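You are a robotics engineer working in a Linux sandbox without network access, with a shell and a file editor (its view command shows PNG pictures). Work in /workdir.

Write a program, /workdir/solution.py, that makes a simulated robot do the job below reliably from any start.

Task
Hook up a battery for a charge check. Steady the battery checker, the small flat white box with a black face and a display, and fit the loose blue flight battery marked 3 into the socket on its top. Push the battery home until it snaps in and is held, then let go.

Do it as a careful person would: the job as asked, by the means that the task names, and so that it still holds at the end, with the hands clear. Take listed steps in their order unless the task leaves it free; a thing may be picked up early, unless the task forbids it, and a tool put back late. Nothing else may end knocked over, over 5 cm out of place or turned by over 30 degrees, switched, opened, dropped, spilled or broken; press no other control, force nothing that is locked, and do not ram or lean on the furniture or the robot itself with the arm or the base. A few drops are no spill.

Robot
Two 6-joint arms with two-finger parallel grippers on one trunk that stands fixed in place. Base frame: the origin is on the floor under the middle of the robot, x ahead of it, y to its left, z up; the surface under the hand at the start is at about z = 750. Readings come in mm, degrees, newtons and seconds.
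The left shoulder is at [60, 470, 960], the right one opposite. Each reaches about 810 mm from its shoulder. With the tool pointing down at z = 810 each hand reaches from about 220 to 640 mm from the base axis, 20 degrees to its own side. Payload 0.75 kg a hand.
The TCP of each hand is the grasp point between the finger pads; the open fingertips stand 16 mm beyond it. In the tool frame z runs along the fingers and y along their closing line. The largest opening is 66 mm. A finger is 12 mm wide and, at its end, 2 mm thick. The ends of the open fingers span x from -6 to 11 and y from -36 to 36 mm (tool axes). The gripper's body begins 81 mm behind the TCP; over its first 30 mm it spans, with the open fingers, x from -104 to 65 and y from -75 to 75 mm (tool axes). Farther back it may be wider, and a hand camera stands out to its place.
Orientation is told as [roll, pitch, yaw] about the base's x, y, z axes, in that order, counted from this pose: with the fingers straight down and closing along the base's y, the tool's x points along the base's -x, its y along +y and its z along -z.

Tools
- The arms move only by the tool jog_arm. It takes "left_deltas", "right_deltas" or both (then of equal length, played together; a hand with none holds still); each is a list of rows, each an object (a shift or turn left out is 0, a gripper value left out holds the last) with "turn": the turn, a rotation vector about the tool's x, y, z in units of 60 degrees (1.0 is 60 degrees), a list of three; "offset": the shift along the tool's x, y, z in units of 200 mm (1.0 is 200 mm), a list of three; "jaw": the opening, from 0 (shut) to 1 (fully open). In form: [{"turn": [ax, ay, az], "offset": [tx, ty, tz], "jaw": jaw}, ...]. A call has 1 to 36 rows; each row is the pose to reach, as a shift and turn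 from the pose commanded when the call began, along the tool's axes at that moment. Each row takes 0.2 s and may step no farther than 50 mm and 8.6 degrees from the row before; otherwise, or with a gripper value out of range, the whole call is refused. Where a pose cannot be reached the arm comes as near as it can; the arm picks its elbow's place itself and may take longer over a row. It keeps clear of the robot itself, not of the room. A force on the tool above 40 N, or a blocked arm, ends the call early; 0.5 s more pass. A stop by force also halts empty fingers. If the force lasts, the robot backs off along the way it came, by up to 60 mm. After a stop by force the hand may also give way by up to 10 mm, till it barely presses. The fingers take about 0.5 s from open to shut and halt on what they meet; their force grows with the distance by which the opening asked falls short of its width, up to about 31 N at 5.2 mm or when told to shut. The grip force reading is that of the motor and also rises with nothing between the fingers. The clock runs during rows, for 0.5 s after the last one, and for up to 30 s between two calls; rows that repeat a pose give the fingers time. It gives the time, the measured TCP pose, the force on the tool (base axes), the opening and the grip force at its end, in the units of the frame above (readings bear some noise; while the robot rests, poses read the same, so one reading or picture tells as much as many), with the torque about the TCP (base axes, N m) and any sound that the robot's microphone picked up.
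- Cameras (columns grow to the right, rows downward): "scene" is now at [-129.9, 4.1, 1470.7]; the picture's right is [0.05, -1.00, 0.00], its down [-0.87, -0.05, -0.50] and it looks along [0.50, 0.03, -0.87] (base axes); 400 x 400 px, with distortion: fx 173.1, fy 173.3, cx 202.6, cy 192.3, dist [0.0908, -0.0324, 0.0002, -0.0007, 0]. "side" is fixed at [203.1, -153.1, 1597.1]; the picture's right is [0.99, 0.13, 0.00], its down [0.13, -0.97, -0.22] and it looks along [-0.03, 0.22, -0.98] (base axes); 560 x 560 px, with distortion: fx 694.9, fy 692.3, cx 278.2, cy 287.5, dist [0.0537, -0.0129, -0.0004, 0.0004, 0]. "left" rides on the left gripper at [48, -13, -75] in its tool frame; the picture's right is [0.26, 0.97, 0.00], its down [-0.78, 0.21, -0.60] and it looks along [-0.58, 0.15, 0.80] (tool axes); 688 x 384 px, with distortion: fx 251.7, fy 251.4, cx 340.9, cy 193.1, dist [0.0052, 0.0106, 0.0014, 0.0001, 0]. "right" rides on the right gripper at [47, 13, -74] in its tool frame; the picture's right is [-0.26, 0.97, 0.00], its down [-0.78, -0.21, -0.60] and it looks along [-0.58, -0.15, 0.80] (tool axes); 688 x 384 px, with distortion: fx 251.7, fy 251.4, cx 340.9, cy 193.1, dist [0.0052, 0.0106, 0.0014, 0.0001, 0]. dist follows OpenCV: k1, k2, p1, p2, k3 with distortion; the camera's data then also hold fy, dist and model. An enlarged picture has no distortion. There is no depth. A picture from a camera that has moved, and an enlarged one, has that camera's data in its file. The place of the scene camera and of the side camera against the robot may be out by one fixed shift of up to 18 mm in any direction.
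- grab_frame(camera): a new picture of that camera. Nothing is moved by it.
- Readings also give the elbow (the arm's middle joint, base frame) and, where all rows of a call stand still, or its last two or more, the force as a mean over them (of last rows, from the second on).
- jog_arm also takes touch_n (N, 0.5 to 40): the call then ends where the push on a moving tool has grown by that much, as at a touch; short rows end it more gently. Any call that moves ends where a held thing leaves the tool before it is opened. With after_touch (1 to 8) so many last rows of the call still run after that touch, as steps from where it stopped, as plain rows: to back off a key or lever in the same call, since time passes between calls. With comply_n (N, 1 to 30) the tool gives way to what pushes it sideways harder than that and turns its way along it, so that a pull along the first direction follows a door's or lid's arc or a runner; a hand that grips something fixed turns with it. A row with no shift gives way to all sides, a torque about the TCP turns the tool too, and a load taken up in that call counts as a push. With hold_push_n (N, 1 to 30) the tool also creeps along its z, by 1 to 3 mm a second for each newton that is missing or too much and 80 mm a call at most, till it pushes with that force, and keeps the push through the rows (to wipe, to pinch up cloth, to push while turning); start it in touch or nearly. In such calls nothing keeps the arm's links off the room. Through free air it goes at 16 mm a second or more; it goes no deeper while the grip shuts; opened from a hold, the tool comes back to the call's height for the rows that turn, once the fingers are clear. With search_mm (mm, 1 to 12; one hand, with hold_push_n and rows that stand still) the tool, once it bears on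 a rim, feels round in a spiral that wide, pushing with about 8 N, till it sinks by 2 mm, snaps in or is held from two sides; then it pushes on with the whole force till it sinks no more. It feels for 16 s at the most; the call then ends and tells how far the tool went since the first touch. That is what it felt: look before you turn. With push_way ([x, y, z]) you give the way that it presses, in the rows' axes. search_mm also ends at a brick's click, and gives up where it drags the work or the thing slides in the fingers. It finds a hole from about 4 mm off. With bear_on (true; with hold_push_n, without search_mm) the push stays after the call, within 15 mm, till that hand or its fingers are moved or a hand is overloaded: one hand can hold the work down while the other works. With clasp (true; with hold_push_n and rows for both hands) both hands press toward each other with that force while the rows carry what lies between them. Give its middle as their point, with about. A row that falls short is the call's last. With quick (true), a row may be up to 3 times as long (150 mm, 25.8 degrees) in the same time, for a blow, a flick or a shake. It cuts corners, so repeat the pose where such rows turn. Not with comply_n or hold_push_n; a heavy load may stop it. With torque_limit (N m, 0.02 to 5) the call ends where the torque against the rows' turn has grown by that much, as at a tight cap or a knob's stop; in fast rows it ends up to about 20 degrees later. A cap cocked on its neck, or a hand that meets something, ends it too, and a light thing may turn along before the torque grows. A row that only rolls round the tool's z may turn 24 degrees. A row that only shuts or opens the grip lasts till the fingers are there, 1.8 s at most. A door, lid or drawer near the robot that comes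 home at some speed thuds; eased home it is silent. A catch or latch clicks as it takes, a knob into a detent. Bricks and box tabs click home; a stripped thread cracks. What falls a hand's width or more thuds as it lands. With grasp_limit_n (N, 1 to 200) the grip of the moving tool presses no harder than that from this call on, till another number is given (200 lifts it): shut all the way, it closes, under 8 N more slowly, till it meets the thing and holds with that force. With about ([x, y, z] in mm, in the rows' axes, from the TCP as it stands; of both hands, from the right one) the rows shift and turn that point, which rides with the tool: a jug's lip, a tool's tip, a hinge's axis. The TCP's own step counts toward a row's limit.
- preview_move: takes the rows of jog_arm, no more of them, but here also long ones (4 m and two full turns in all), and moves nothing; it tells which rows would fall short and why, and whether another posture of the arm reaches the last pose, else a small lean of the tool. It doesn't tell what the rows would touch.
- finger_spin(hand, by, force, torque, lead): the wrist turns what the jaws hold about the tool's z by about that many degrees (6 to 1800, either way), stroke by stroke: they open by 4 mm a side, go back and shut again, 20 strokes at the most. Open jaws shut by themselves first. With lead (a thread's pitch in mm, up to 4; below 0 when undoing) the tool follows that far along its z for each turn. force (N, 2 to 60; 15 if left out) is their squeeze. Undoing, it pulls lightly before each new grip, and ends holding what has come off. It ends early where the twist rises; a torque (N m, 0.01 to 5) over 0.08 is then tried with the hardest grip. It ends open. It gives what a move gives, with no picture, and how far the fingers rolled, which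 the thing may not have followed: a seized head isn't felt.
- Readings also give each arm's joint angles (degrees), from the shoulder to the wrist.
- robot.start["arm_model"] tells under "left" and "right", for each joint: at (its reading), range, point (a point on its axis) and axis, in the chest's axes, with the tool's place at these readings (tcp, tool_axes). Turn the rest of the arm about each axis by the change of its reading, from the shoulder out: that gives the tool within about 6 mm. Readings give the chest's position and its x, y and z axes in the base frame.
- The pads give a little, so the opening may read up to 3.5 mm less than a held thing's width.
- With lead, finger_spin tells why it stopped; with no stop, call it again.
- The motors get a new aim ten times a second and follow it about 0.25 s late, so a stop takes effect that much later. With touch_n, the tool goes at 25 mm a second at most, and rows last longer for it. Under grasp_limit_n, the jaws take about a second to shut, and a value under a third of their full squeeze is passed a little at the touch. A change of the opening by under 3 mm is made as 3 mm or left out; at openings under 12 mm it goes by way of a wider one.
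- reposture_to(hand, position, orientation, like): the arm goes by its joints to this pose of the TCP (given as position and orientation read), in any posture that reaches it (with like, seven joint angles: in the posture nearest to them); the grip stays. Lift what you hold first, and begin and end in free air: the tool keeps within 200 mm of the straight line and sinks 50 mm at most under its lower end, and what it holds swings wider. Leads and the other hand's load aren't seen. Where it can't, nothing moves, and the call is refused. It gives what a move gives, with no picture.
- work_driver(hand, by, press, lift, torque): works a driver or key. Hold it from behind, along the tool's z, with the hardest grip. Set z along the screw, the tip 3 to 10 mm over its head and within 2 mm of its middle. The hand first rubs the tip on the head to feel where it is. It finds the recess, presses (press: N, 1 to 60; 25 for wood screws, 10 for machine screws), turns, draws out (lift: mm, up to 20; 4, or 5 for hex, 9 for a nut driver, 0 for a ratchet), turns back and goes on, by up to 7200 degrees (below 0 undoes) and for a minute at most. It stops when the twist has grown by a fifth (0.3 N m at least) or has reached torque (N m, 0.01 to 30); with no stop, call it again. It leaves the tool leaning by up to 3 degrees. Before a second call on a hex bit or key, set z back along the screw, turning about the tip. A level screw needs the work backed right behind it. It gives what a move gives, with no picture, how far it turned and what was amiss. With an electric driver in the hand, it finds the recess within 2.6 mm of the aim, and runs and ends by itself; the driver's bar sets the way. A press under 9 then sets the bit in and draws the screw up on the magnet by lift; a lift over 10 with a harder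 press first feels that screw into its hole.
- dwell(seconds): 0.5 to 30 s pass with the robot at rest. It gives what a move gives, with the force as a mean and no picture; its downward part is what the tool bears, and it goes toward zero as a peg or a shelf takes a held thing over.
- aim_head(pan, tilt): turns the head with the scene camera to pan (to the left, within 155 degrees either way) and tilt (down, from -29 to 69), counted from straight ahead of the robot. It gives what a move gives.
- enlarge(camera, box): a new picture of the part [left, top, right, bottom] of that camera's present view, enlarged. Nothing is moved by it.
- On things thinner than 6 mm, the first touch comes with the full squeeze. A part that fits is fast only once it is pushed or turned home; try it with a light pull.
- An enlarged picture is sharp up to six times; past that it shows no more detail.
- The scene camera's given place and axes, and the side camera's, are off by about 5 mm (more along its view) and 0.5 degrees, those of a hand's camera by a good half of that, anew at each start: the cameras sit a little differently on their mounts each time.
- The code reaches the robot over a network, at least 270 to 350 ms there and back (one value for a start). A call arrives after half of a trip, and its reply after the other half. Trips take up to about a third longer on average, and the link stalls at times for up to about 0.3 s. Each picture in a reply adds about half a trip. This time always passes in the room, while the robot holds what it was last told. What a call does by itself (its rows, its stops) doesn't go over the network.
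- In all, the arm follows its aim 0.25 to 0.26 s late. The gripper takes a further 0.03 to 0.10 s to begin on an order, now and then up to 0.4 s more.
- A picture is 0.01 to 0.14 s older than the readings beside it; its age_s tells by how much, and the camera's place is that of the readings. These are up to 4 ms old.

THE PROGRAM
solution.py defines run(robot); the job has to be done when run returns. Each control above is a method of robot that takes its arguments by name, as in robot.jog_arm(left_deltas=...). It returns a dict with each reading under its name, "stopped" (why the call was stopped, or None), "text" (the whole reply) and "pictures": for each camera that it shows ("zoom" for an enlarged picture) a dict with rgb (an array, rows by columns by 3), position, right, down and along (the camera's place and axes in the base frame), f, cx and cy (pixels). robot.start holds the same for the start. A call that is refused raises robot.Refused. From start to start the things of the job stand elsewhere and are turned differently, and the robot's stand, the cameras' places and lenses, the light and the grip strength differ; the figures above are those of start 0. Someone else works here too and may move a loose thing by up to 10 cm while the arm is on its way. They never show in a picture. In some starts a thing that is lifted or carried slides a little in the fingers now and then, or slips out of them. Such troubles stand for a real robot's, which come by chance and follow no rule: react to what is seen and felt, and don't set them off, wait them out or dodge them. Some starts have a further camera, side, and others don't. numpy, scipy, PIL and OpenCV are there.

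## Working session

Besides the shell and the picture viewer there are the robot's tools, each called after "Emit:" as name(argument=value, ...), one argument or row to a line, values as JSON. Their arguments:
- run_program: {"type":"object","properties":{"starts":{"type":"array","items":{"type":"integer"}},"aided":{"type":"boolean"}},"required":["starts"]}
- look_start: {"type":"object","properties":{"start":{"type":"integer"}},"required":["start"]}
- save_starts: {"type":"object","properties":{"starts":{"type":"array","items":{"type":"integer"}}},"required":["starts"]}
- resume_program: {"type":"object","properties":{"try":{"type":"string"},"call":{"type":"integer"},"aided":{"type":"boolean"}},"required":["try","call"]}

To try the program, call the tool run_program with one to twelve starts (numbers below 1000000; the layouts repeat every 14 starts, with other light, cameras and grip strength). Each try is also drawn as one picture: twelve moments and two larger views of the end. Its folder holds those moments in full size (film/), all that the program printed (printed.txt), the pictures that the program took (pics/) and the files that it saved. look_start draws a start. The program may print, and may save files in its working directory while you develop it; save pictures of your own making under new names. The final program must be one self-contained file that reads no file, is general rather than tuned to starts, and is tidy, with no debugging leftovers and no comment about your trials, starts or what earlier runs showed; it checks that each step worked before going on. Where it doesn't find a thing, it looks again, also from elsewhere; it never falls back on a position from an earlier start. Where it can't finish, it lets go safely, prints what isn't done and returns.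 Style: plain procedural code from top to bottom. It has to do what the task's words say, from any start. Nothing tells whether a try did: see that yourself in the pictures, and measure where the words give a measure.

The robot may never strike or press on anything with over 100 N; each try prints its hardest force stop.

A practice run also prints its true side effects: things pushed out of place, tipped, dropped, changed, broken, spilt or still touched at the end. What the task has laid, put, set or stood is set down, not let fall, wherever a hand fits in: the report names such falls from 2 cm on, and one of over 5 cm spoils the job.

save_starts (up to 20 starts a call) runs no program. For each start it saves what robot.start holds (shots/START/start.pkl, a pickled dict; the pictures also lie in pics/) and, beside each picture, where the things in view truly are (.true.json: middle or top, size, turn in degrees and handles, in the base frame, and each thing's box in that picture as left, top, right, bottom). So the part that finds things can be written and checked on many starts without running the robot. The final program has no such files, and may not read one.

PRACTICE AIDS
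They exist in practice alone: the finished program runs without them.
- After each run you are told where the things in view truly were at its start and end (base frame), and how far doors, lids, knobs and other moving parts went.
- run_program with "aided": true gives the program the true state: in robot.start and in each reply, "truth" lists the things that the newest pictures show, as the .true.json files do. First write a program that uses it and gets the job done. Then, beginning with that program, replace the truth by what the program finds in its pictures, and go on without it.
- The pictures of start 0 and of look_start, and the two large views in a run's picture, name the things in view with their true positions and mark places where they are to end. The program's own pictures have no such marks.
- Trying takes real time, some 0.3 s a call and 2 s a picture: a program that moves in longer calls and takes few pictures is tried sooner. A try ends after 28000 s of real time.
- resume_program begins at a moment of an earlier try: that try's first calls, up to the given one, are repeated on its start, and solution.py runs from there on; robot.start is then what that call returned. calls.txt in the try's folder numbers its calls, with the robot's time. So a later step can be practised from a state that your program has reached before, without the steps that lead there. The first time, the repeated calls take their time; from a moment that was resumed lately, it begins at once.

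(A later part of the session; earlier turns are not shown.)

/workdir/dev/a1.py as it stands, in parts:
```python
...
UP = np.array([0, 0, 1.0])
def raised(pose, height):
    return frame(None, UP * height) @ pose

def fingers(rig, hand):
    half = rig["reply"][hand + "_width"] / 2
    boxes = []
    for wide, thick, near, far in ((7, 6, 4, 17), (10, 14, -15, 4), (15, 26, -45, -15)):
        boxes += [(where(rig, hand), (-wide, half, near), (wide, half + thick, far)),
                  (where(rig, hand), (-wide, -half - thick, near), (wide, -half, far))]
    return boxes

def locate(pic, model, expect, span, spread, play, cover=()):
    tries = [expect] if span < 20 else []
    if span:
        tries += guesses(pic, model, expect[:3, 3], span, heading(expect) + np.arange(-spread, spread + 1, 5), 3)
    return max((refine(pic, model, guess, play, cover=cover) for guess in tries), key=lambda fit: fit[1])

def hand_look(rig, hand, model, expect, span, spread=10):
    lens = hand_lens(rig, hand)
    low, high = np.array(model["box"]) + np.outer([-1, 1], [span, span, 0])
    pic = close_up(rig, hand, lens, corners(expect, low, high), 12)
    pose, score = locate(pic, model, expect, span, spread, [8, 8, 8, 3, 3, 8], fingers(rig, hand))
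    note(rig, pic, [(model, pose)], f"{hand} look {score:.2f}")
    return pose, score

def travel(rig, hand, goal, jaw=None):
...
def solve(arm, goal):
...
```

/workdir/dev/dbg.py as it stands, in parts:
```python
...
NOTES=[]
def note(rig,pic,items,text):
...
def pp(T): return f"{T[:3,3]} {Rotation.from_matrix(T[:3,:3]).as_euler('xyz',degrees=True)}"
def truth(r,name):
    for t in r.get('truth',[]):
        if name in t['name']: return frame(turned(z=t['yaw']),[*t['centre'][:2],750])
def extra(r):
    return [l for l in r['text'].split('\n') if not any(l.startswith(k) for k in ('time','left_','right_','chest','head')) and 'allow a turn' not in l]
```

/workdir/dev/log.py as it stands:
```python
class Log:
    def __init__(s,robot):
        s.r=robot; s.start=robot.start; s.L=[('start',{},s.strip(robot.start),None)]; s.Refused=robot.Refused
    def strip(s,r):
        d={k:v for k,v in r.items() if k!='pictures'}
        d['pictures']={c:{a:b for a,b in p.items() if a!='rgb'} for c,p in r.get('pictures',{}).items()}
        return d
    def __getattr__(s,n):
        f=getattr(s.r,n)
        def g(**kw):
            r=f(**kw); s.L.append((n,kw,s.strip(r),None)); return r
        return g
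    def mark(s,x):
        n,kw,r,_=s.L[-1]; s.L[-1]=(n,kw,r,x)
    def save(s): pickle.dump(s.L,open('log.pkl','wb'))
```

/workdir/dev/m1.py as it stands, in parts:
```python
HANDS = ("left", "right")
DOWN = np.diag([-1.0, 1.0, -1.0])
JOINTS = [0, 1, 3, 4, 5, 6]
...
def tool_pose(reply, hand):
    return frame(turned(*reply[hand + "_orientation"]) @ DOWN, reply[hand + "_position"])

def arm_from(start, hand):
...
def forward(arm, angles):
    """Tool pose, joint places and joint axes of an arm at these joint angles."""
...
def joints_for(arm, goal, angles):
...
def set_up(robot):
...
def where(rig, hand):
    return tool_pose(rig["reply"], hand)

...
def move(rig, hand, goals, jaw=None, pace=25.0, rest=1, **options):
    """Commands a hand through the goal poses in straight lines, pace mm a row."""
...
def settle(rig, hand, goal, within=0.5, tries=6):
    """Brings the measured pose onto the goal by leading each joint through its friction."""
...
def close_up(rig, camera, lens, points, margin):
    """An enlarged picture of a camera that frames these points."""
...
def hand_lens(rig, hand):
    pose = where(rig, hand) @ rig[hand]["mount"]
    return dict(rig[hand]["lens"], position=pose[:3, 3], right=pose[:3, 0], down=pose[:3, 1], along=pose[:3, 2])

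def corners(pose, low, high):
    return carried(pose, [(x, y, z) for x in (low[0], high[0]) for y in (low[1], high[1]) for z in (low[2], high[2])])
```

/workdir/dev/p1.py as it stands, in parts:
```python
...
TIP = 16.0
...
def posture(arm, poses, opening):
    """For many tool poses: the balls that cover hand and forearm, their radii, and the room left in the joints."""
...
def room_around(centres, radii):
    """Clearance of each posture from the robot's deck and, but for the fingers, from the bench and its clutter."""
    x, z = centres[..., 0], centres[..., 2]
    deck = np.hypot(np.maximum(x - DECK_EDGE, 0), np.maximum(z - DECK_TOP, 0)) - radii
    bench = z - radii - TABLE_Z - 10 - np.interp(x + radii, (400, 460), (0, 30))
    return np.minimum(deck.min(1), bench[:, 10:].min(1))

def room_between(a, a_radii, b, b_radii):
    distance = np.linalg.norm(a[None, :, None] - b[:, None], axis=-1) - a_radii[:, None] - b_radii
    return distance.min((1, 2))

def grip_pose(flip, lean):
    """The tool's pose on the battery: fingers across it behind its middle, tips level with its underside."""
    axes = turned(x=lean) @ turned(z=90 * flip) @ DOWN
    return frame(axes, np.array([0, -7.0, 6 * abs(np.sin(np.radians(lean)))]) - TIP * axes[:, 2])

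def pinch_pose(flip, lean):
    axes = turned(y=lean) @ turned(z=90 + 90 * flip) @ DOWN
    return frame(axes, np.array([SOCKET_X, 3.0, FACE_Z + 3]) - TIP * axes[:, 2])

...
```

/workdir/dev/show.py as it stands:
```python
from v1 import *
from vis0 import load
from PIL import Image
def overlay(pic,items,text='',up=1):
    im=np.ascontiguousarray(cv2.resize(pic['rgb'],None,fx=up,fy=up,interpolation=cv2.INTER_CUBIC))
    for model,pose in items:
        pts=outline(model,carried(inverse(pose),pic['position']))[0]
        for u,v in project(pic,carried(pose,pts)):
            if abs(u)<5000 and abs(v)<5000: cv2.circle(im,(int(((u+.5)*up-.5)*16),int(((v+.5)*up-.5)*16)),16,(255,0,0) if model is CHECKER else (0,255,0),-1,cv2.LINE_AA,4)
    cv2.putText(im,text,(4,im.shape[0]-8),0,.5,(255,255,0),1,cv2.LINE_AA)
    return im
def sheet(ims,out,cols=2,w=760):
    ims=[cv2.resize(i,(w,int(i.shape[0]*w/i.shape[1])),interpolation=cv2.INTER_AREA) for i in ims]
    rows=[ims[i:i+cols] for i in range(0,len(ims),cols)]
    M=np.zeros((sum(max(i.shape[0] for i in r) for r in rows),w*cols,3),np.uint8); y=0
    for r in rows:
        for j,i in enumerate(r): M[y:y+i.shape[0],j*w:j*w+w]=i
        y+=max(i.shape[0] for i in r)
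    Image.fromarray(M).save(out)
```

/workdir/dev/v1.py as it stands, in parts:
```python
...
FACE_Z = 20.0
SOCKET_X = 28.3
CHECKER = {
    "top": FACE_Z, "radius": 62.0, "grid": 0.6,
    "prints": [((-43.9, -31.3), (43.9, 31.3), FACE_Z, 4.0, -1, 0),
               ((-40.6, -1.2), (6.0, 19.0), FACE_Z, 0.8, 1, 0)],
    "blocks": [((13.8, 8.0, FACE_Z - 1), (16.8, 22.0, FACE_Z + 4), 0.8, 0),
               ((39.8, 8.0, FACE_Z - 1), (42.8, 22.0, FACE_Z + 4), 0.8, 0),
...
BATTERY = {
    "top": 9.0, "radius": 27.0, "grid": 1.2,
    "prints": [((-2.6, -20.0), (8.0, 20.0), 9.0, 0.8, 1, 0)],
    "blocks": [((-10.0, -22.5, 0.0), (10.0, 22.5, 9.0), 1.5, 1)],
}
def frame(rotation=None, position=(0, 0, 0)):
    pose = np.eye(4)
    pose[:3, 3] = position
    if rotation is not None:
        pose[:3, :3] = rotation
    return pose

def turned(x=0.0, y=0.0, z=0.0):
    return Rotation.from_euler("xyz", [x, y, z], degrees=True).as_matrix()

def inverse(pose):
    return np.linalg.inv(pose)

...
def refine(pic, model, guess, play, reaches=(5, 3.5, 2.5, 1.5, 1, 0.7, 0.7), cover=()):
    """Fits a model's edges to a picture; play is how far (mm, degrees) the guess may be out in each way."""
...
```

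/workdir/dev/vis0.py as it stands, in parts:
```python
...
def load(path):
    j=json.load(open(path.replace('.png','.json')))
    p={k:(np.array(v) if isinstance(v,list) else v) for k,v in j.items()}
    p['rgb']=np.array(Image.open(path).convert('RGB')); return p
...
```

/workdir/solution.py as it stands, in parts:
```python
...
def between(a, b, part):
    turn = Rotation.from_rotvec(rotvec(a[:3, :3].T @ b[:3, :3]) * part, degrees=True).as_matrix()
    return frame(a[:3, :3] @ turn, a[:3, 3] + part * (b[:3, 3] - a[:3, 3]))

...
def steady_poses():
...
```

View /workdir/runs/007_start5/film.png

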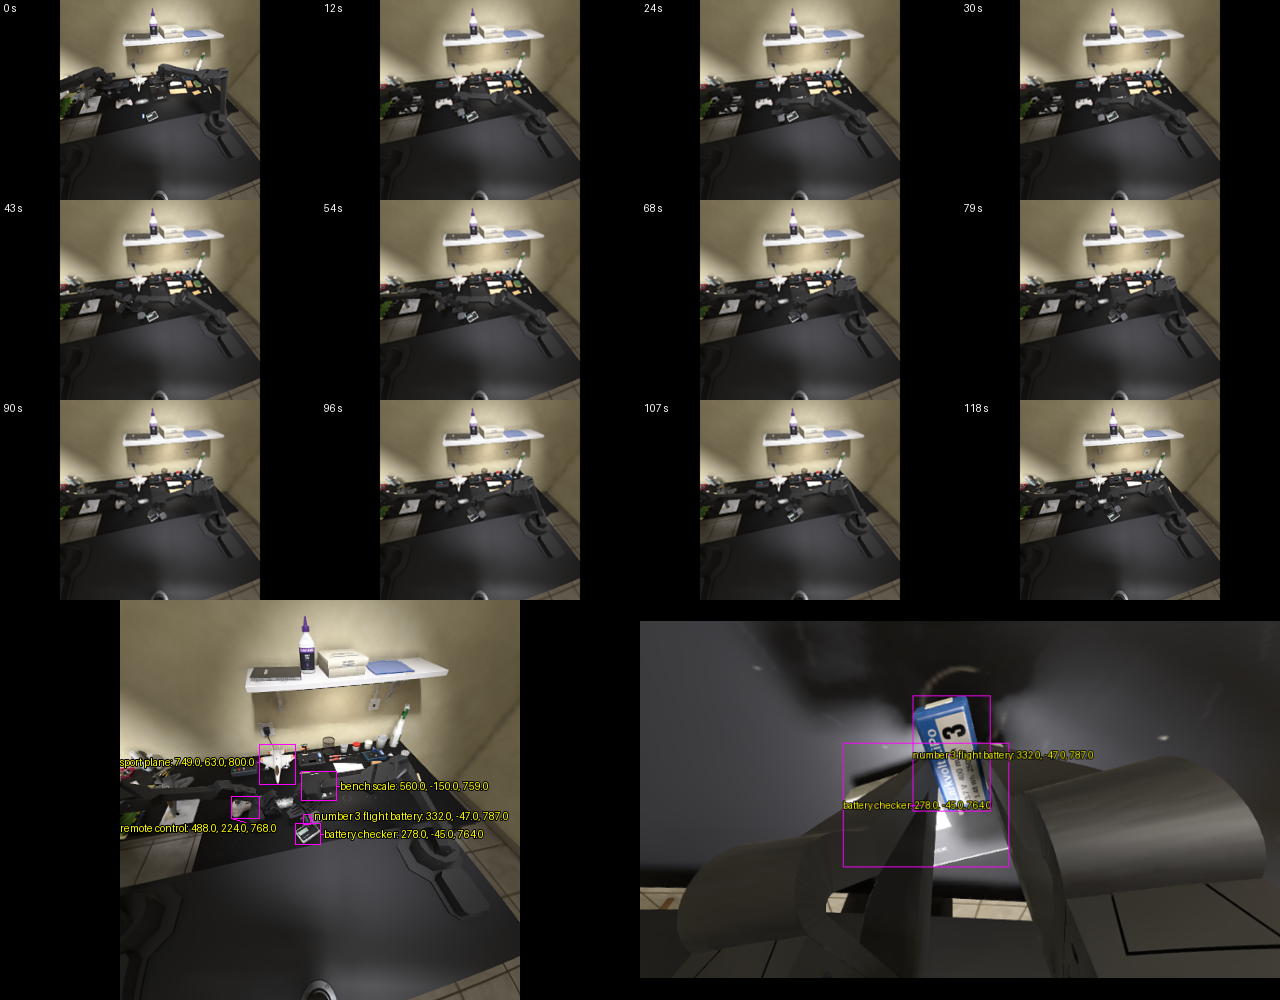

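```bash
cd /workdir; cat runs/007_start5/printed.txt | cut -c1-260 | head -60; cat dev/t4.py; ls runs/007_start5 | head -50
```

```text
0 t12 right look 0.59 [299.4  67.6 744.2] [ -0.8   0.9 -91.1]
1 t19 right look 0.68 [296.1  64.2 745.6] [  1.2   1.7 -91.8]
2 t23 right look 0.75 [295.1  64.3 745.9] [  0.2   2.8 -91.2]
3 t28 right look 0.77 [295.7  64.1 747.1] [  2.1   4.6 -91.3]
grip err [ 1.8 -1.3 -2.5] [-1.6 -1.9 -0. ]
19.0 23.9 []
19.0 23.9 []
4 t32 right look 0.82 [291.3  57.3 773.2] [  1.2   2.2 -91.3]
held [ 0.5 -0.9 -2. ] [ 1.8  1.8 -0. ]
['left hand out of reach, approached as far as the arm can: row 1 (row 1: the arm would meet the other arm; short by 11.0 mm and 5.0 degrees)', 'the right wrist leant on something, up to 7 N']
5 t40 left look 0.16 [279.9  -3.7 749.3] [  0.7  -0.2 -81.7]
6 t46 left look 0.06 [282.1  -8.5 749.9] [  0.3   0.2 -76.7]
before [-10.8, 6.0, 3.6] [361.3  99.8 871.6] [141.8   9.4   5.7]
['left hand out of reach, approached as far as the arm can: row 9 (row 9: joint 6 at its end (1 is at the shoulder); short by 0.0 mm and 0.0 degrees)', 'stops so far: 2'] [-8.7, 7.4, 6.3] [369.2  68.3 834. ] [142.4   9.7   6.1]
7 t58 left look 0.00 [282.1  -8.5 749.9] [  0.3   0.2 -76.7]
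tip on checker [-45.6  99.4  70.9] [142.1  10.   82.8]
['stops so far: 2']
8 t61 align 0.90 0.76 [267.3 -37.3 747.8] [  4.1   1.  -68.7] | [260.2 -76.1 785.7] [ -2.5  -3.6 -75.6]
   rel [  4.7 -17.9  19.8] [-6.4 -5.  -6.6] held [ 0.7 -1.3 -2.1] [0.7 2.  0.2] ['stops so far: 2']
9 t65 align 0.98 0.85 [265.2 -36.1 750.5] [  3.9   1.7 -68.6] | [254.7 -73.4 780.3] [  4.7   1.1 -68.5]
   rel [  1.6 -21.3  12.2] [ 0.8 -0.6  0.1] held [ 0.7 -1.5 -1.7] [ 1.1  2.2 -0.1] ['stops so far: 2']
10 t71 align 1.00 0.83 [264.9 -36.2 750.2] [  3.8   1.7 -68.6] | [256.6 -71.1 772.3] [  3.9   1.5 -67.6]
   rel [  0.5 -18.9   4.3] [ 0.1 -0.1  1. ] held [ 0.7 -1.  -1.9] [1.  2.3 0.1] ['stops so far: 2']
11 t75 align 0.96 0.83 [264.9 -36.2 750.2] [  3.8   1.7 -68.7] | [256.4 -71.1 769.2] [  3.6   1.8 -68.9]
   rel [  0.5 -19.2   1.1] [-0.2  0.1 -0.2] held [ 1.  -0.8 -1.8] [0.9 2.4 0.1] ['stops so far: 2']
12 t80 align 0.93 0.82 [264.2 -35.8 749.9] [  3.8   1.7 -68.9] | [257.3 -70.2 768.6] [  3.6   1.7 -68.6]
   rel [  0.7 -17.5   0.8] [-0.2 -0.   0.3] held [ 1.  -1.1 -2.1] [0.9 2.5 0.1] ['stops so far: 2']
13 t85 align 0.42 0.88 [264.1 -35.3 749.7] [  4.    1.6 -68.3] | [261.8 -67.7 768.6] [  3.2   2.  -69.2]
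   rel [  0.4 -12.7   0.7] [-0.7  0.3 -0.9] held [ 1.  -0.8 -2. ] [0.4 2.7 0.3] ['stops so far: 2']
14 t92 push 0.22 0.88 [261.9 -35.4 749.2] [  4.1   1.5 -66.6] | [270.1 -63.4 770.2] [  3.6   1.9 -68.6]
   rel [ 0.2 -2.   2. ] [-0.5  0.3 -2. ] F [-1.3  0.3 -0.7] [-0.8 -0.2  4.6] ['stops so far: 2']
15 t94 push 0.24 0.88 [261.6 -35.7 748.5] [  5.3   1.2 -66.9] | [275.6 -60.4 773.5] [  4.1   2.5 -68.6]
   rel [-0.6  5.6  5.2] [-1.1  1.2 -1.8] F [  8.8 -11.4   1. ] [-1.2 -0.7  3.6] ['stops so far: 2']
16 t96 push 0.22 0.87 [260.3 -36.3 748.2] [  4.7   1.2 -66. ] | [281.1 -58.2 776.2] [  4.2   2.4 -68.5]
   rel [-0.4 12.4  7.6] [-0.4  1.1 -2.6] F [  9.8 -13.6   4. ] [ 0.1 -0.7  4.2] ['stops so far: 2']
17 t98 push 0.22 0.87 [261.4 -36.  747.5] [  5.    1.2 -65.6] | [285.6 -55.8 776.4] [  4.3   2.4 -68.5]
   rel [-0.8 16.4  8.2] [-0.6  0.9 -3. ] F [ 10.4 -13.6   2.7] [ 0.3 -0.6  4.2] ['stops so far: 2']
18 t100 push 0.19 0.88 [261.3 -35.2 746.3] [  4.9   1.5 -65.4] | [289.8 -54.4 776.6] [  4.6   2.4 -68.6]
   rel [ 0.3 20.5  9.4] [-0.2  0.6 -3.3] F [  9.9 -14.6   2.2] [ 0.2 -0.6  3.4] ['stops so far: 2']
19 t102 push 0.18 0.88 [260.4 -36.  745.9] [  4.6   1.6 -64.5] | [294.8 -52.3 777.3] [  4.5   2.4 -68.7]
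   rel [ 0.2 26.5 10.2] [-0.   0.4 -4.2] F [  9.8 -14.    3. ] [ 0.7 -0.7  3.3] ['stops so far: 2']
20 t104 push 0.13 0.89 [260.7 -37.3 745.5] [  4.6   1.6 -62.1] | [298.8 -50.2 777.2] [  4.5   2.4 -68.6]
   rel [ 0.  30.1 10.2] [ 0.1  0.2 -6.5] F [  9.2 -15.3   3.5] [ 0.9 -1.4  3.7] ['stops so far: 2']
21 t105 push 0.08 0.85 [260.2 -37.6 745.7] [  4.7   1.6 -60.8] | [302.5 -48.3 777.1] [  4.3   2.2 -68.5]
   rel [ 0.9 34.2  9.5] [-0.1 -0.  -7.8] F [  8.8 -15.1   3. ] [ 0.3 -0.5  4. ] ['stops so far: 2']
22 t107 push 0.03 0.87 [259.7 -36.8 746.1] [  4.7   1.6 -60.8] | [307.  -45.5 777.3] [  4.5   2.3 -68.6]
   rel [ 1.4 39.5  8.9] [ 0.   0.1 -7.9] F [  9.5 -16.    3.2] [ 1.2 -1.   4.5] ['stops so far: 2']
23 t109 push 0.05 0.85 [259.7 -36.3 746.1] [  4.7   1.5 -60.6] | [311.6 -42.9 778.2] [  4.7   2.4 -68.6]
   rel [ 2.1 44.5  9.4] [ 0.3  0.3 -8. ] F [  9.6 -16.4   2.8] [ 1.3 -0.9  4. ] ['stops so far: 2']
24 t111 push 0.08 0.87 [258.9 -35.9 746.4] [  4.7   1.4 -60.3] | [315.6 -41.1 779.5] [  4.7   2.4 -68.7]
   rel [ 3.4 49.3  9.9] [ 0.2  0.3 -8.4] F [  9.1 -16.7   3.2] [ 0.5 -0.5  4.1] ['stops so far: 2']
25 t113 push 0.13 0.84 [259.8 -34.  745.6] [  4.6   1.4 -60.3] | [320.5 -38.1 779.8] [  4.7   2.4 -68.6]
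   rel [ 4.5 53.3 10.9] [ 0.4  0.4 -8.4] F [ 10.1 -16.6   4.4] [0.6 0.2 3.1] ['stops so far: 2']
26 t115 push 0.10 0.85 [259.8 -32.6 745.7] [  4.4   1.2 -60.1] | [325.4 -35.9 780.5] [  4.8   2.4 -68.7]
   rel [ 6.5 57.8 11.2] [ 0.6  0.5 -8.6] F [  8.8 -16.6   2.1] [ 1.9 -0.7  3.8] ['stops so far: 2']
27 t117 push 0.11 0.86 [260.3 -31.6 745.9] [  4.4   1.2 -60.1] | [329.1 -33.2 780.9] [  4.8   2.4 -68.7]
   rel [ 6.7 61.4 11. ] [ 0.6  0.6 -8.7] F [  9.7 -17.1   2.7] [ 1.  -0.8  4.3] ['stops so far: 2']
import sys,pickle,time; sys.path.insert(0,'dev')
from show import *
exec(open('dev/m1.py').read()); exec(open('dev/p1.py').read())
st=pickle.load(open('shots/0/start.pkl','rb')); arms={h:arm_from(st,h) for h in HANDS}
Ls=[(250,-112,119),(314,24,177),(292,-45,5),(284,-10,76),(276,-23,129),(277,-29,-74),(285,-45,-21),(380,-37,178),(264,-70,50),(367,-2,56),(349,19,-152),(370,-35,158),(299,-69,161),(272,-91,132),(285,-176,118),(343,-120,-23)]
SP=steady_poses(); meta=[(xy,w,l,r) for xy in ((-34,-20),(-34,22),(-34,0)) for w in range(60,301,20) for l in (25,35,45,55) for r in range(0,360,45)]
for x,y,yaw in Ls:
    C=frame(turned(z=yaw),[x,y,750]); out=''
    for fit,hold in (HANDS,HANDS[::-1]):
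        sc,sr,sroom=posture(arms[hold],C@SP,0); sa=room_around(sc,sr); ok=np.where((sroom>0)&(sa>0))[0]
        for mode in ('push','pinch'):
            best=(-99,)
            if len(ok):
              pin=np.full(len(ok),99.)
              if mode=='pinch':
                pin-=999
                for flip in (1,-1):
                  for lean in (-15,0,15,30):
                    c,r,room=posture(arms[fit],(C@pinch_pose(flip,lean))[None],62)
                    if room[0]>0: pin=np.maximum(pin,np.minimum(room_around(c,r)[0],room_between(c[0],r,sc[ok],sr)))
              for flip in (1,-1):
                for lean in (-30,-15,0,15,30):
                    P=np.array([C@frame(None,[SOCKET_X,yy,FACE_Z])@grip_pose(flip,lean) for yy in (0,-18)])
                    c,r,room=posture(arms[fit],P,20)
                    if room.min()<0: continue
                    d=np.minimum.reduce([room_between(c[k],r,sc[ok],sr) for k in (0,1)]+[sa[ok]+10,pin,np.full(len(ok),room_around(c,r).min())])
                    k=d.argmax()
                    if d[k]>best[0]: best=(round(d[k]),flip,lean,meta[ok[k]][1:])
            out+=f' | {fit[0]} {mode} {best}'
    print(x,y,yaw,out)
calls.txt
film
film.png
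log.pkl
note000.jpg
note001.jpg
note002.jpg
note003.jpg
note004.jpg
note005.jpg
note006.jpg
note007.jpg
note008.jpg
note009.jpg
note010.jpg
note011.jpg
note012.jpg
note013.jpg
note014.jpg
note015.jpg
note016.jpg
note017.jpg
note018.jpg
note019.jpg
note020.jpg
note021.jpg
note022.jpg
note023.jpg
note024.jpg
note025.jpg
note026.jpg
note027.jpg
notes.pkl
pics
printed.txt
solution.py
```

```bash
cd /workdir; cat dev/mont.py; python3 dev/mont.py dev/a.png 2 640 runs/007_start5/note0{10,12,13,14}.jpg
```

```text
import sys
from PIL import Image,ImageDraw
def mont(files,out,cols=2,w=688,labels=None):
    ims=[Image.open(f).convert('RGB') for f in files]
    ims=[im.resize((w,int(im.height*w/im.width)),Image.LANCZOS) for im in ims]
    rows=[ims[i:i+cols] for i in range(0,len(ims),cols)]
    H=sum(max(i.height for i in r) for r in rows)
    M=Image.new('RGB',(w*cols,H)); y=0;k=0
    for r in rows:
        for j,im in enumerate(r):
            ImageDraw.Draw(im).text((4,4),labels[k] if labels else files[k][-34:],fill='yellow'); k+=1
            M.paste(im,(j*w,y))
        y+=max(i.height for i in r)
    M.save(out)
if __name__=='__main__':
    mont(sys.argv[4:],sys.argv[1],int(sys.argv[2]),int(sys.argv[3]))
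```

View /workdir/dev/a.png

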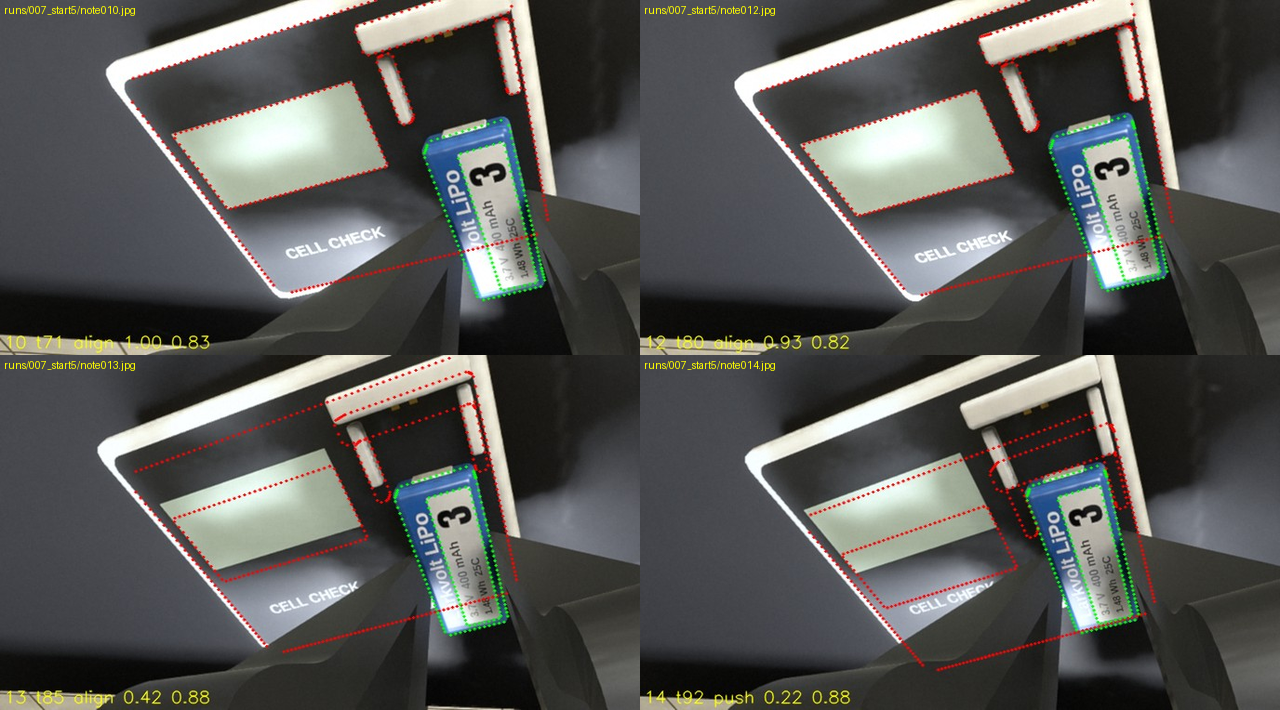

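```bash
cd /workdir; cat dev/an1.py dev/an2.py dev/show.py; cat > dev/an3.py <<'E'
import sys,pickle; sys.path.insert(0,'dev')
import numpy as np
exec(open('dev/v1.py').read()); exec(open('dev/m1.py').read())
np.set_printoptions(precision=2,suppress=True,linewidth=200)
def series(run):
    L=pickle.load(open(run+'/log.pkl','rb')); st=L[0][2]
    arms={h:arm_from(st,h) for h in HANDS}; aim={h:tool_pose(st,h) for h in HANDS}; out={h:[] for h in HANDS}; bad={h:False for h in HANDS}
    for n,kw,r,_ in L[1:]:
        if n!='jog_arm': continue
        for h in HANDS:
            if h+'_deltas' in kw:
                row=kw[h+'_deltas'][-1]
                aim[h]=aim[h]@frame(Rotation.from_rotvec(np.array(row.get('turn',[0,0,0]))*60,degrees=True).as_matrix(),np.array(row.get('offset',[0,0,0]))*200)
                if 'out of reach' in r['text'] or r['stopped'] or 'hold_push_n' in kw: bad[h]=True
                if bad[h]: continue
                q=joints_for(arms[h],tool_pose(r,h),np.array(r[h+'_joint angles'],float)[JOINTS]); qa=joints_for(arms[h],aim[h],q)
                if qa is None: continue
                T,P,A=forward(arms[h],q)
                J=np.vstack([np.cross(A,T[:3,3]-P).T/1000,A.T])
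                tau=J.T@np.r_[r[h+'_force'],r[h+'_moment']]
                out[h].append(np.r_[qa-q,tau])
    return out
if __name__=='__main__':
  for run in sys.argv[1:]:
    o=series(run)
    for h in HANDS:
        D=np.array(o[h])
        if len(D)<10: continue
        print(run,h,len(D))
        for j in range(6):
            a,b=np.polyfit(D[:,j],D[:,6+j],1); res=D[:,6+j]-a*D[:,j]-b
            print('  j',j,'Nm/deg %.3f  off %.2f res %.3f  dq range %.2f %.2f'%(a,b,res.std(),D[:,j].min(),D[:,j].max()))
E
ls runs; python3 dev/an3.py runs/00[4-7]*
```

```text
import pickle,sys; sys.path.insert(0,'dev')
from kin import *
np.set_printoptions(precision=2,suppress=True,linewidth=200)
L=pickle.load(open(sys.argv[1]+'/log.pkl','rb'))
arm=Arm(L[0][2],'right'); t0=0
for n,kw,r,m in L:
    if not m or m[0]!='right': continue
    q=np.array(r['right_joint angles'])[JJ]
    p,R=pose(r,'right'); qa=arm.ik(p,R,q); qc=arm.ik(m[1],m[2],q)
    a,B,J=arm.fk(qa)
    tau=J[:3].T@np.array(r['right_force'])/1000+J[3:].T@np.array(r['right_moment'])
    print(m[1].round(0),'e',p-m[1],'dq',qa-qc,'tau',tau,'fk',np.abs(qa-q).max().round(2),round(r['time']-t0,1)); t0=r['time']
import pickle,sys; sys.path.insert(0,'dev')
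from kin import *
np.set_printoptions(precision=2,suppress=True,linewidth=200)
L=pickle.load(open(sys.argv[1]+'/log.pkl','rb'))
arm=Arm(L[0][2],'right'); D=[];T=[];T2=[]
for n,kw,r,m in L:
    if not m or m[0]!='right': continue
    q=np.array(r['right_joint angles'])[JJ]
    p,R=pose(r,'right'); qa=arm.ik(p,R,q); qc=arm.ik(m[1],m[2],q)
    a,B,J=arm.fk(qa)
    F=np.array(r['right_force']); M=np.array(r['right_moment'])
    Jw=J[:3]+np.cross(J[3:].T,-200*B[:,2]).T
    tau=np.r_[(Jw.T@F/1000)[:3],(J[3:].T@M)[3:]]
    D.append(qa-qc);T.append(tau)
D=np.array(D);T=np.array(T)
for j in range(6):
    k=np.polyfit(D[:,j],T[:,j],1); print(j,k,np.corrcoef(D[:,j],T[:,j])[0,1], k[0]*57.3)
for j in (1,2):
    X=np.c_[D[:,1],D[:,2],np.ones(len(D))]; c=np.linalg.lstsq(X,T[:,j],rcond=None)[0]; print(c,np.std(X@c-T[:,j]))
print(np.c_[D[:40,:3],T[:40]])
from v1 import *
from vis0 import load
from PIL import Image
def overlay(pic,items,text='',up=1):
    im=np.ascontiguousarray(cv2.resize(pic['rgb'],None,fx=up,fy=up,interpolation=cv2.INTER_CUBIC))
    for model,pose in items:
        pts=outline(model,carried(inverse(pose),pic['position']))[0]
        for u,v in project(pic,carried(pose,pts)):
            if abs(u)<5000 and abs(v)<5000: cv2.circle(im,(int(((u+.5)*up-.5)*16),int(((v+.5)*up-.5)*16)),16,(255,0,0) if model is CHECKER else (0,255,0),-1,cv2.LINE_AA,4)
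    cv2.putText(im,text,(4,im.shape[0]-8),0,.5,(255,255,0),1,cv2.LINE_AA)
    return im
def sheet(ims,out,cols=2,w=760):
    ims=[cv2.resize(i,(w,int(i.shape[0]*w/i.shape[1])),interpolation=cv2.INTER_AREA) for i in ims]
    rows=[ims[i:i+cols] for i in range(0,len(ims),cols)]
    M=np.zeros((sum(max(i.shape[0] for i in r) for r in rows),w*cols,3),np.uint8); y=0
    for r in rows:
        for j,i in enumerate(r): M[y:y+i.shape[0],j*w:j*w+w]=i
        y+=max(i.shape[0] for i in r)
    Image.fromarray(M).save(out)
002_start0
003_start5
004_start5
005_start6
006_start3
007_start5
runs/004_start5 right 84
  j 0 Nm/deg -1.534  off -0.08 res 0.431  dq range -0.39 0.29
  j 1 Nm/deg 0.391  off 0.98 res 1.767  dq range -1.99 0.80
  j 2 Nm/deg -6.732  off 0.04 res 3.739  dq range -0.88 1.11
  j 3 Nm/deg -0.012  off 0.02 res 0.165  dq range 0.14 0.77
  j 4 Nm/deg 2.256  off 0.05 res 2.899  dq range -0.94 0.63
  j 5 Nm/deg -0.093  off -0.02 res 0.035  dq range -0.62 0.45
runs/005_start6 right 99
  j 0 Nm/deg 0.007  off 0.04 res 0.552  dq range -0.26 16.07
  j 1 Nm/deg 0.016  off 0.67 res 1.501  dq range -2.02 45.47
  j 2 Nm/deg -0.021  off 0.13 res 4.008  dq range -61.68 0.80
  j 3 Nm/deg -0.013  off 0.00 res 0.198  dq range -5.01 0.73
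  j 4 Nm/deg 0.007  off -0.24 res 2.880  dq range -0.53 33.06
  j 5 Nm/deg -0.000  off -0.00 res 0.047  dq range -0.75 116.46
runs/006_start3 left 45
  j 0 Nm/deg -2.665  off -0.41 res 0.818  dq range -0.24 0.29
  j 1 Nm/deg 0.602  off 0.26 res 2.327  dq range -2.84 0.71
  j 2 Nm/deg -5.035  off 1.27 res 3.480  dq range -0.73 2.21
  j 3 Nm/deg 0.289  off -0.21 res 0.173  dq range 0.12 0.93
  j 4 Nm/deg 6.316  off 0.70 res 3.114  dq range -1.25 0.48
  j 5 Nm/deg -0.103  off -0.03 res 0.031  dq range -0.94 0.30
runs/007_start5 right 45
  j 0 Nm/deg -1.496  off 0.07 res 0.357  dq range -0.42 0.44
  j 1 Nm/deg 0.014  off 0.62 res 2.381  dq range -3.34 0.76
  j 2 Nm/deg -4.069  off 1.73 res 4.027  dq range -1.03 2.11
  j 3 Nm/deg 0.105  off -0.08 res 0.194  dq range 0.32 2.16
  j 4 Nm/deg 0.186  off 1.44 res 3.274  dq range -1.73 0.53
  j 5 Nm/deg -0.005  off -0.00 res 0.054  dq range -3.26 0.05
```

```bash
cd /workdir; sed -i 's|tau=J.T@np.r_\[r\[h+._force.\],r\[h+._moment.\]\]|F=np.array(r[h+"_force"]); M=np.array(r[h+"_moment"]); tau=np.r_[np.cross(A[:3],P[4]-P[:3])@F/1000, A[3:]@M]|' dev/an3.py; python3 dev/an3.py runs/004* runs/006* runs/007*; python3 - <<'E'
import sys; sys.path.insert(0,'/workdir/dev')
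from an3 import *
o=series('/workdir/runs/007_start5'); print(np.array(o['right'])[-22:])
E
```

```text
runs/004_start5 right 84
  j 0 Nm/deg -1.571  off -0.10 res 0.330  dq range -0.39 0.29
  j 1 Nm/deg -2.567  off -0.39 res 0.614  dq range -1.99 0.80
  j 2 Nm/deg -3.263  off 0.19 res 1.320  dq range -0.88 1.11
  j 3 Nm/deg -0.199  off 0.09 res 0.054  dq range 0.14 0.77
  j 4 Nm/deg -0.684  off -0.01 res 0.299  dq range -0.94 0.63
  j 5 Nm/deg -0.092  off -0.02 res 0.034  dq range -0.62 0.45
runs/006_start3 left 45
  j 0 Nm/deg -1.900  off -0.01 res 0.280  dq range -0.24 0.29
  j 1 Nm/deg -1.942  off -0.95 res 0.706  dq range -2.84 0.71
  j 2 Nm/deg -0.985  off 0.39 res 1.333  dq range -0.73 2.21
  j 3 Nm/deg -0.149  off 0.05 res 0.067  dq range 0.12 0.93
  j 4 Nm/deg -0.612  off -0.08 res 0.282  dq range -1.25 0.48
  j 5 Nm/deg -0.103  off -0.03 res 0.031  dq range -0.94 0.30
runs/007_start5 right 45
  j 0 Nm/deg -1.746  off 0.12 res 0.366  dq range -0.42 0.44
  j 1 Nm/deg -2.121  off -3.15 res 1.465  dq range -3.34 0.76
  j 2 Nm/deg -1.883  off 0.65 res 1.438  dq range -1.03 2.11
  j 3 Nm/deg -0.015  off 0.03 res 0.092  dq range 0.32 2.16
  j 4 Nm/deg -0.245  off -0.24 res 0.359  dq range -1.73 0.53
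  j 5 Nm/deg -0.005  off -0.00 res 0.054  dq range -3.26 0.05
[[ 0.3  -0.53 -0.64  2.16 -0.5  -3.26 -0.76 -3.18  0.43  0.11 -0.37  0.07]
 [ 0.36 -0.6  -0.43  2.   -0.78 -2.95  0.22 -3.14  1.53 -0.06 -0.38 -0.08]
 [-0.2  -0.61 -0.39  1.63 -1.16 -2.77  0.44 -3.6   1.52  0.16 -0.19  0.06]
 [-0.22 -0.57  0.36  1.37 -1.48 -2.25  1.04 -4.28 -3.23  0.01  0.57 -0.1 ]
 [-0.21 -0.57  0.33  1.22 -1.53 -2.64  0.87 -4.48 -1.38  0.31  0.24  0.1 ]
 [-0.1  -0.57 -0.19  1.2  -1.1  -2.45  1.07 -3.99  1.37  0.16 -0.28  0.04]
 [ 0.2  -0.62  0.57  1.39 -1.14 -2.14 -0.08 -3.49 -1.35  0.1  -0.25 -0.01]
 [ 0.17 -2.5   0.55  1.87 -1.4  -2.36 -0.71  2.03  0.1  -0.07 -0.42 -0.06]
 [-0.11 -2.02 -0.09  1.82 -1.18 -2.7   0.35  0.3  -0.09  0.09  0.42  0.1 ]
 [-0.11 -1.44 -0.42  1.93 -0.78 -2.76  0.42 -0.35  2.75  0.01 -0.42  0.02]
 [-0.05 -1.13 -0.51  2.02 -0.63 -2.63  0.6  -1.78  2.5  -0.04 -0.4   0.  ]
 [-0.07 -1.12 -0.48  2.02 -0.66 -2.63  0.24 -1.17  2.83 -0.05 -0.43 -0.01]
 [-0.07 -1.06 -0.64  2.03 -0.55 -2.63  0.64 -0.92  3.02 -0.05 -0.47 -0.02]
 [-0.03 -1.05 -0.62  2.04 -0.57 -2.68  0.34 -1.33  2.67 -0.05 -0.42  0.01]
 [-0.11 -1.05 -0.66  2.04 -0.52 -2.65  0.55 -1.55  2.66 -0.08 -0.44 -0.02]
 [-0.14 -1.02 -0.82  2.14 -0.45 -2.73  0.39 -1.31  2.68 -0.07 -0.47 -0.02]
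 [-0.13 -1.01 -0.88  2.05 -0.31 -2.64  0.3  -1.41  2.81 -0.06 -0.41 -0.03]
 [-0.15 -1.04 -0.76  2.04 -0.4  -2.64  0.3  -1.24  2.89 -0.08 -0.41 -0.02]
 [-0.11 -0.79 -1.03  2.05 -0.37 -2.68  0.5  -1.46  2.74 -0.09 -0.41 -0.04]
 [-0.08 -0.86 -0.81  2.03 -0.5  -2.51  0.02 -2.09  2.45 -0.06 -0.43  0.01]
 [-0.07 -0.99 -0.59  2.03 -0.73 -2.47  0.43 -0.99  2.8  -0.05 -0.45 -0.03]
 [-0.11 -0.84 -0.84  2.02 -0.48 -2.5   0.12 -1.34  2.74 -0.07 -0.44 -0.01]]
```

```bash
cd /workdir; cat > dev/e3.py <<'E'
def both(rig,fit,C,B,span,inhand,text):
    pic=close_up(rig,fit,hand_lens(rig,fit),np.r_[corners(C,*CHECKER['box']),corners(B,*BATTERY['box'])],12+span)
    if inhand: B,sb=refine(pic,BATTERY,B,[2,2,2,2,2,2],cover=fingers(rig,fit))
    C2,sc=locate(pic,CHECKER,C,span,10,[8,8,8,3,3,8],fingers(rig,fit)+[(B,*BATTERY['box'])])
    if sc<.55: C2,sc=locate(pic,CHECKER,C,15,10,[8,8,8,3,3,8],fingers(rig,fit)+[(B,*BATTERY['box'])])
    if not inhand: B,sb=refine(pic,BATTERY,C2@inverse(C)@B,[3,6,2,2,2,4],cover=fingers(rig,fit))
    note(rig,pic,[(CHECKER,C2),(BATTERY,B)],f'{text} {sc:.2f} {sb:.2f}')
    S=inverse(C2@frame(None,[SOCKET_X,0,FACE_Z]))
    print('   rel',pp(S@B),'tip',(S@where(rig,fit)@frame(None,[0,0,TIP]))[:3,3],extra(rig['reply']))
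    return C2,B
def run(robot):
    robot=Log(robot)
    try:
        fit,hold='right','left'; flip,lean,way,slean,roll,spot=-1,0,140,45,135,(-34,0)
        rig=set_up(robot); C=truth(robot.start,'checker'); B=truth(robot.start,'number 3')
        grip=raised(grip_pose(flip,lean),2.0)
        move(rig,hold,[frame(DOWN,[300,-330 if hold=='right' else 330,950])])
        travel(rig,fit,raised(B@grip,90))
        move(rig,fit,[raised(B@grip,55)])
        B,s=hand_look(rig,fit,BATTERY,B,40)
        move(rig,fit,[raised(B@grip,25)],jaw=32/66)
        for z in (18,6,0):
            settle(rig,fit,raised(B@grip,z),1.0,3)
            B,s=hand_look(rig,fit,BATTERY,B,5)
        print('grip err',pp(inverse(B@grip)@where(rig,fit)))
        r=move(rig,fit,[rig[fit]['aim']],jaw=0,rest=4); print(r[fit+'_width'],r[fit+'_grip_force'],extra(r))
        r=move(rig,fit,[raised(rig[fit]['aim'],75)])
        B,s=hand_look(rig,fit,BATTERY,where(rig,fit)@inverse(grip),5)
        held=inverse(where(rig,fit))@B
        print('held',pp(grip@held))
        at=lambda y,z: frame(None,[SOCKET_X,y,FACE_Z+z])
        travel(rig,fit,frame(None,[0,-110,30])@C@at(-25,40)@inverse(held)); print(extra(rig['reply']))
        axes=turned(z=way)@turned(y=slean)@turned(z=roll)@DOWN
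        sp=frame(axes,np.array([*spot,FACE_Z+2])-TIP*axes[:,2])
        travel(rig,hold,raised(C@sp,110)); print(extra(rig['reply']))
        move(rig,hold,[raised(C@sp,50)@frame(None,[0,0,-20])])
        Ch,s=hand_look(rig,hold,CHECKER,C,40)
        move(rig,hold,[raised(Ch@sp,25)],jaw=0); settle(rig,hold,raised(Ch@sp,12),1.5,2)
        Ch,s=hand_look(rig,hold,CHECKER,Ch,5)
        settle(rig,hold,raised(Ch@sp,3),1.5,2)
        Ch,s=hand_look(rig,hold,CHECKER,Ch,5)
        print('before',rig['reply'][hold+'_force'],pp(where(rig,hold)))
        r=move(rig,hold,[rig[hold]['aim']],rest=14,hold_push_n=10,bear_on=True,push_way=(-UP@rig[hold]['aim'][:3,:3]).tolist()); print(extra(r),r[hold+'_force'],pp(where(rig,hold)))
        Ch,s=hand_look(rig,hold,CHECKER,Ch,5)
        print('tip on checker',pp(inverse(Ch)@where(rig,hold)@frame(None,[0,0,TIP])))
        move(rig,fit,[C@at(-15,45)@inverse(held)]); print(extra(rig['reply']))
        span=35
        for y,z in ((-8,16),(-7,7),(-7,6),(-7,0),(-7,-1)):
            C,B=both(rig,fit,C,where(rig,fit)@held,span,True,'align'); span=0
            held=inverse(where(rig,fit))@B
            settle(rig,fit,C@at(y,z)@inverse(held),0.8,2)
        C,B=both(rig,fit,C,where(rig,fit)@held,0,True,'laid')
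        move(rig,fit,[rig[fit]['aim']],jaw=30/66,rest=3)
        C,B=both(rig,fit,C,B,0,False,'open')
        move(rig,fit,[raised(rig[fit]['aim'],45)])
        C,B=both(rig,fit,C,B,0,False,'up')
        pickle.dump((len(robot.L)-1,{h:{k:v for k,v in rig[h].items() if k!='lens'} for h in HANDS},C,B),open('state.pkl','wb'))
        pin=pinch_pose(-1,0)@frame(); pin[1,3]=0
        travel(rig,fit,raised(C@pin,30),jaw=63/66); print(extra(rig['reply']))
        for z in (14,7,0):
            C,B=both(rig,fit,C,B,10 if z==14 else 0,False,'pinch')
            settle(rig,fit,raised(C@pin,z),0.8,2)
        C,B=both(rig,fit,C,B,0,False,'pinch')
        for n in (3,5,7,9,12,15,19,24,200):
            r=move(rig,fit,[rig[fit]['aim']],jaw=0,rest=8,grasp_limit_n=n); print(n,r[fit+'_width'],r[fit+'_grip_force'])
            C,B=both(rig,fit,C,B,0,False,f'squeeze {n}')
        move(rig,fit,[rig[fit]['aim']],jaw=62/66,rest=3)
        move(rig,fit,[raised(rig[fit]['aim'],45)])
        C,B=both(rig,fit,C,B,0,False,'end')
        move(rig,hold,[raised(rig[hold]['aim'],80)])
    finally:
        robot.save(); pickle.dump(NOTES,open('notes.pkl','wb'))
E
cat dev/v1.py dev/m1.py dev/p1.py dev/a1.py dev/log.py dev/dbg.py dev/e3.py > solution.py
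python3 - <<'E'
import sys,pickle
sys.path.insert(0,'/workdir/dev')
exec(open('/workdir/solution.py').read())
st=pickle.load(open('/workdir/shots/5/start.pkl','rb')); arms={h:arm_from(st,h) for h in HANDS}
C=frame(turned(z=-74),[277,-29,750])
axes=turned(z=140)@turned(y=45)@turned(z=135)@DOWN
sp=frame(axes,np.array([-34,0,FACE_Z+2])-TIP*axes[:,2])
sc,sr,room=posture(arms['left'],(C@sp)[None],0); print(room,room_around(sc,sr),solve(arms['left'],C@sp))
for nm,P,o in [('lay',frame(None,[SOCKET_X,-7,FACE_Z])@grip_pose(-1,0),20),('p1',pinch_pose(1,0),62),('p-1',pinch_pose(-1,0),62)]:
    c,r,room=posture(arms['right'],(C@P)[None],o); print(nm,room,room_around(c,r),room_between(c[0],r,sc,sr),solve(arms['right'],C@P),P[:3,0])
E
```

```text
[1.2] [34.7] [  50.5   38.7  102.    72.1   41.6 -166.6]
lay [101.1] [42.4] [12.] [  62.7   35.7   91.9   -0.    52.4 -133.3] [-0.  1.  0.]
p1 [109.5] [45.] [-0.5] [ 61.2  37.2  88.3  -0.   54.5 -44.8] [ 1. -0.  0.]
p-1 [95.4] [45.] [12.9] [ 61.2  37.2  88.3   0.   54.5 135.1] [-1.  0.  0.]
```

```bash
cd /workdir; python3 - <<'E'
import sys,pickle
exec(open('/workdir/solution.py').read())
st=pickle.load(open('/workdir/shots/5/start.pkl','rb')); arms={h:arm_from(st,h) for h in HANDS}
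C=frame(turned(z=-74),[277,-29,750])
SP=steady_poses(); meta=[(xy,w,l,r) for xy in ((-34,-20),(-34,22),(-34,0)) for w in range(60,301,20) for l in (25,35,45,55) for r in range(0,360,45)]
sc,sr,sroom=posture(arms['left'],C@SP,0); sa=room_around(sc,sr)
lay=frame(None,[SOCKET_X,-7,FACE_Z])@grip_pose(-1,0)
for fl in (1,-1):
  d=np.minimum(sroom,sa)
  for t in (0,.33,.66,1):
    c,r,room=posture(arms['right'],(C@between(lay,pinch_pose(fl,0),t))[None],20+42*t); d=np.minimum(d,room_between(c[0],r,sc,sr))
  for k in np.argsort(-d)[:5]: print(fl,meta[k],d[k].round(),sroom[k].round(),sa[k].round(),solve(arms['left'],C@SP[k]))
print(solve(arms['right'],C@lay),solve(arms['right'],C@pinch_pose(1,0)),solve(arms['right'],C@pinch_pose(-1,0)))
E
```

```text
1 ((-34, 22), 140, 55, 225) 14.0 98.0 14.0 [ 44.8  43.  101.1  82.5  50.6 -89.8]
1 ((-34, 22), 140, 55, 45) 13.0 98.0 13.0 [ 44.8  43.  101.1  82.6  50.6  90.1]
1 ((-34, 22), 160, 55, 315) 13.0 62.0 13.0 [ 49.6  37.9 114.  113.3  38.6 -13.1]
1 ((-34, 0), 160, 55, 315) 12.0 59.0 13.0 [ 52.8  37.1 116.  118.3  37.9 -16. ]
1 ((-34, 22), 160, 55, 45) 10.0 62.0 13.0 [ 49.6  37.9 114.  113.3  38.6  76.8]
-1 ((-34, 22), 140, 45, 180) 22.0 77.0 25.0 [  47.8   39.9   99.5   69.3   43.7 -120.5]
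-1 ((-34, 22), 120, 45, 180) 22.0 112.0 25.0 [  46.3   46.7   84.5   54.    60.8 -120.6]
-1 ((-34, 22), 140, 45, 225) 22.0 77.0 35.0 [ 47.8  39.9  99.5  69.3  43.8 -75.5]
-1 ((-34, 22), 140, 45, 45) 20.0 77.0 35.0 [ 47.8  39.8  99.6  69.4  43.7 104.4]
-1 ((-34, 22), 160, 45, 315) 20.0 31.0 35.0 [ 52.1  34.9 110.6  94.2  28.3   7.8]
[  62.7   35.7   91.9   -0.    52.4 -133.3] [ 61.2  37.2  88.3  -0.   54.5 -44.8] [ 61.2  37.2  88.3   0.   54.5 135.1]
```

```bash
cd /workdir; sed -i 's/flip,lean,way,slean,roll,spot=-1,0,140,45,135,(-34,0)/flip,lean,way,slean,roll,spot=-1,0,140,45,225,(-34,22)/' dev/e3.py
python3 - <<'E'
s=open('/workdir/dev/e3.py').read()
s=s.replace("        travel(rig,fit,raised(C@pin,30),jaw=63/66); print(extra(rig['reply']))","        away=frame(None,[20,-90,60]); move(rig,fit,[away@rig[fit]['aim']]); travel(rig,fit,away@raised(C@pin,40),jaw=63/66); move(rig,fit,[raised(C@pin,35)]); print(extra(rig['reply']))")
open('/workdir/dev/e3.py','w').write(s)
E
cat dev/v1.py dev/m1.py dev/p1.py dev/a1.py dev/log.py dev/dbg.py dev/e3.py > solution.py
```

```text
(no output)
```

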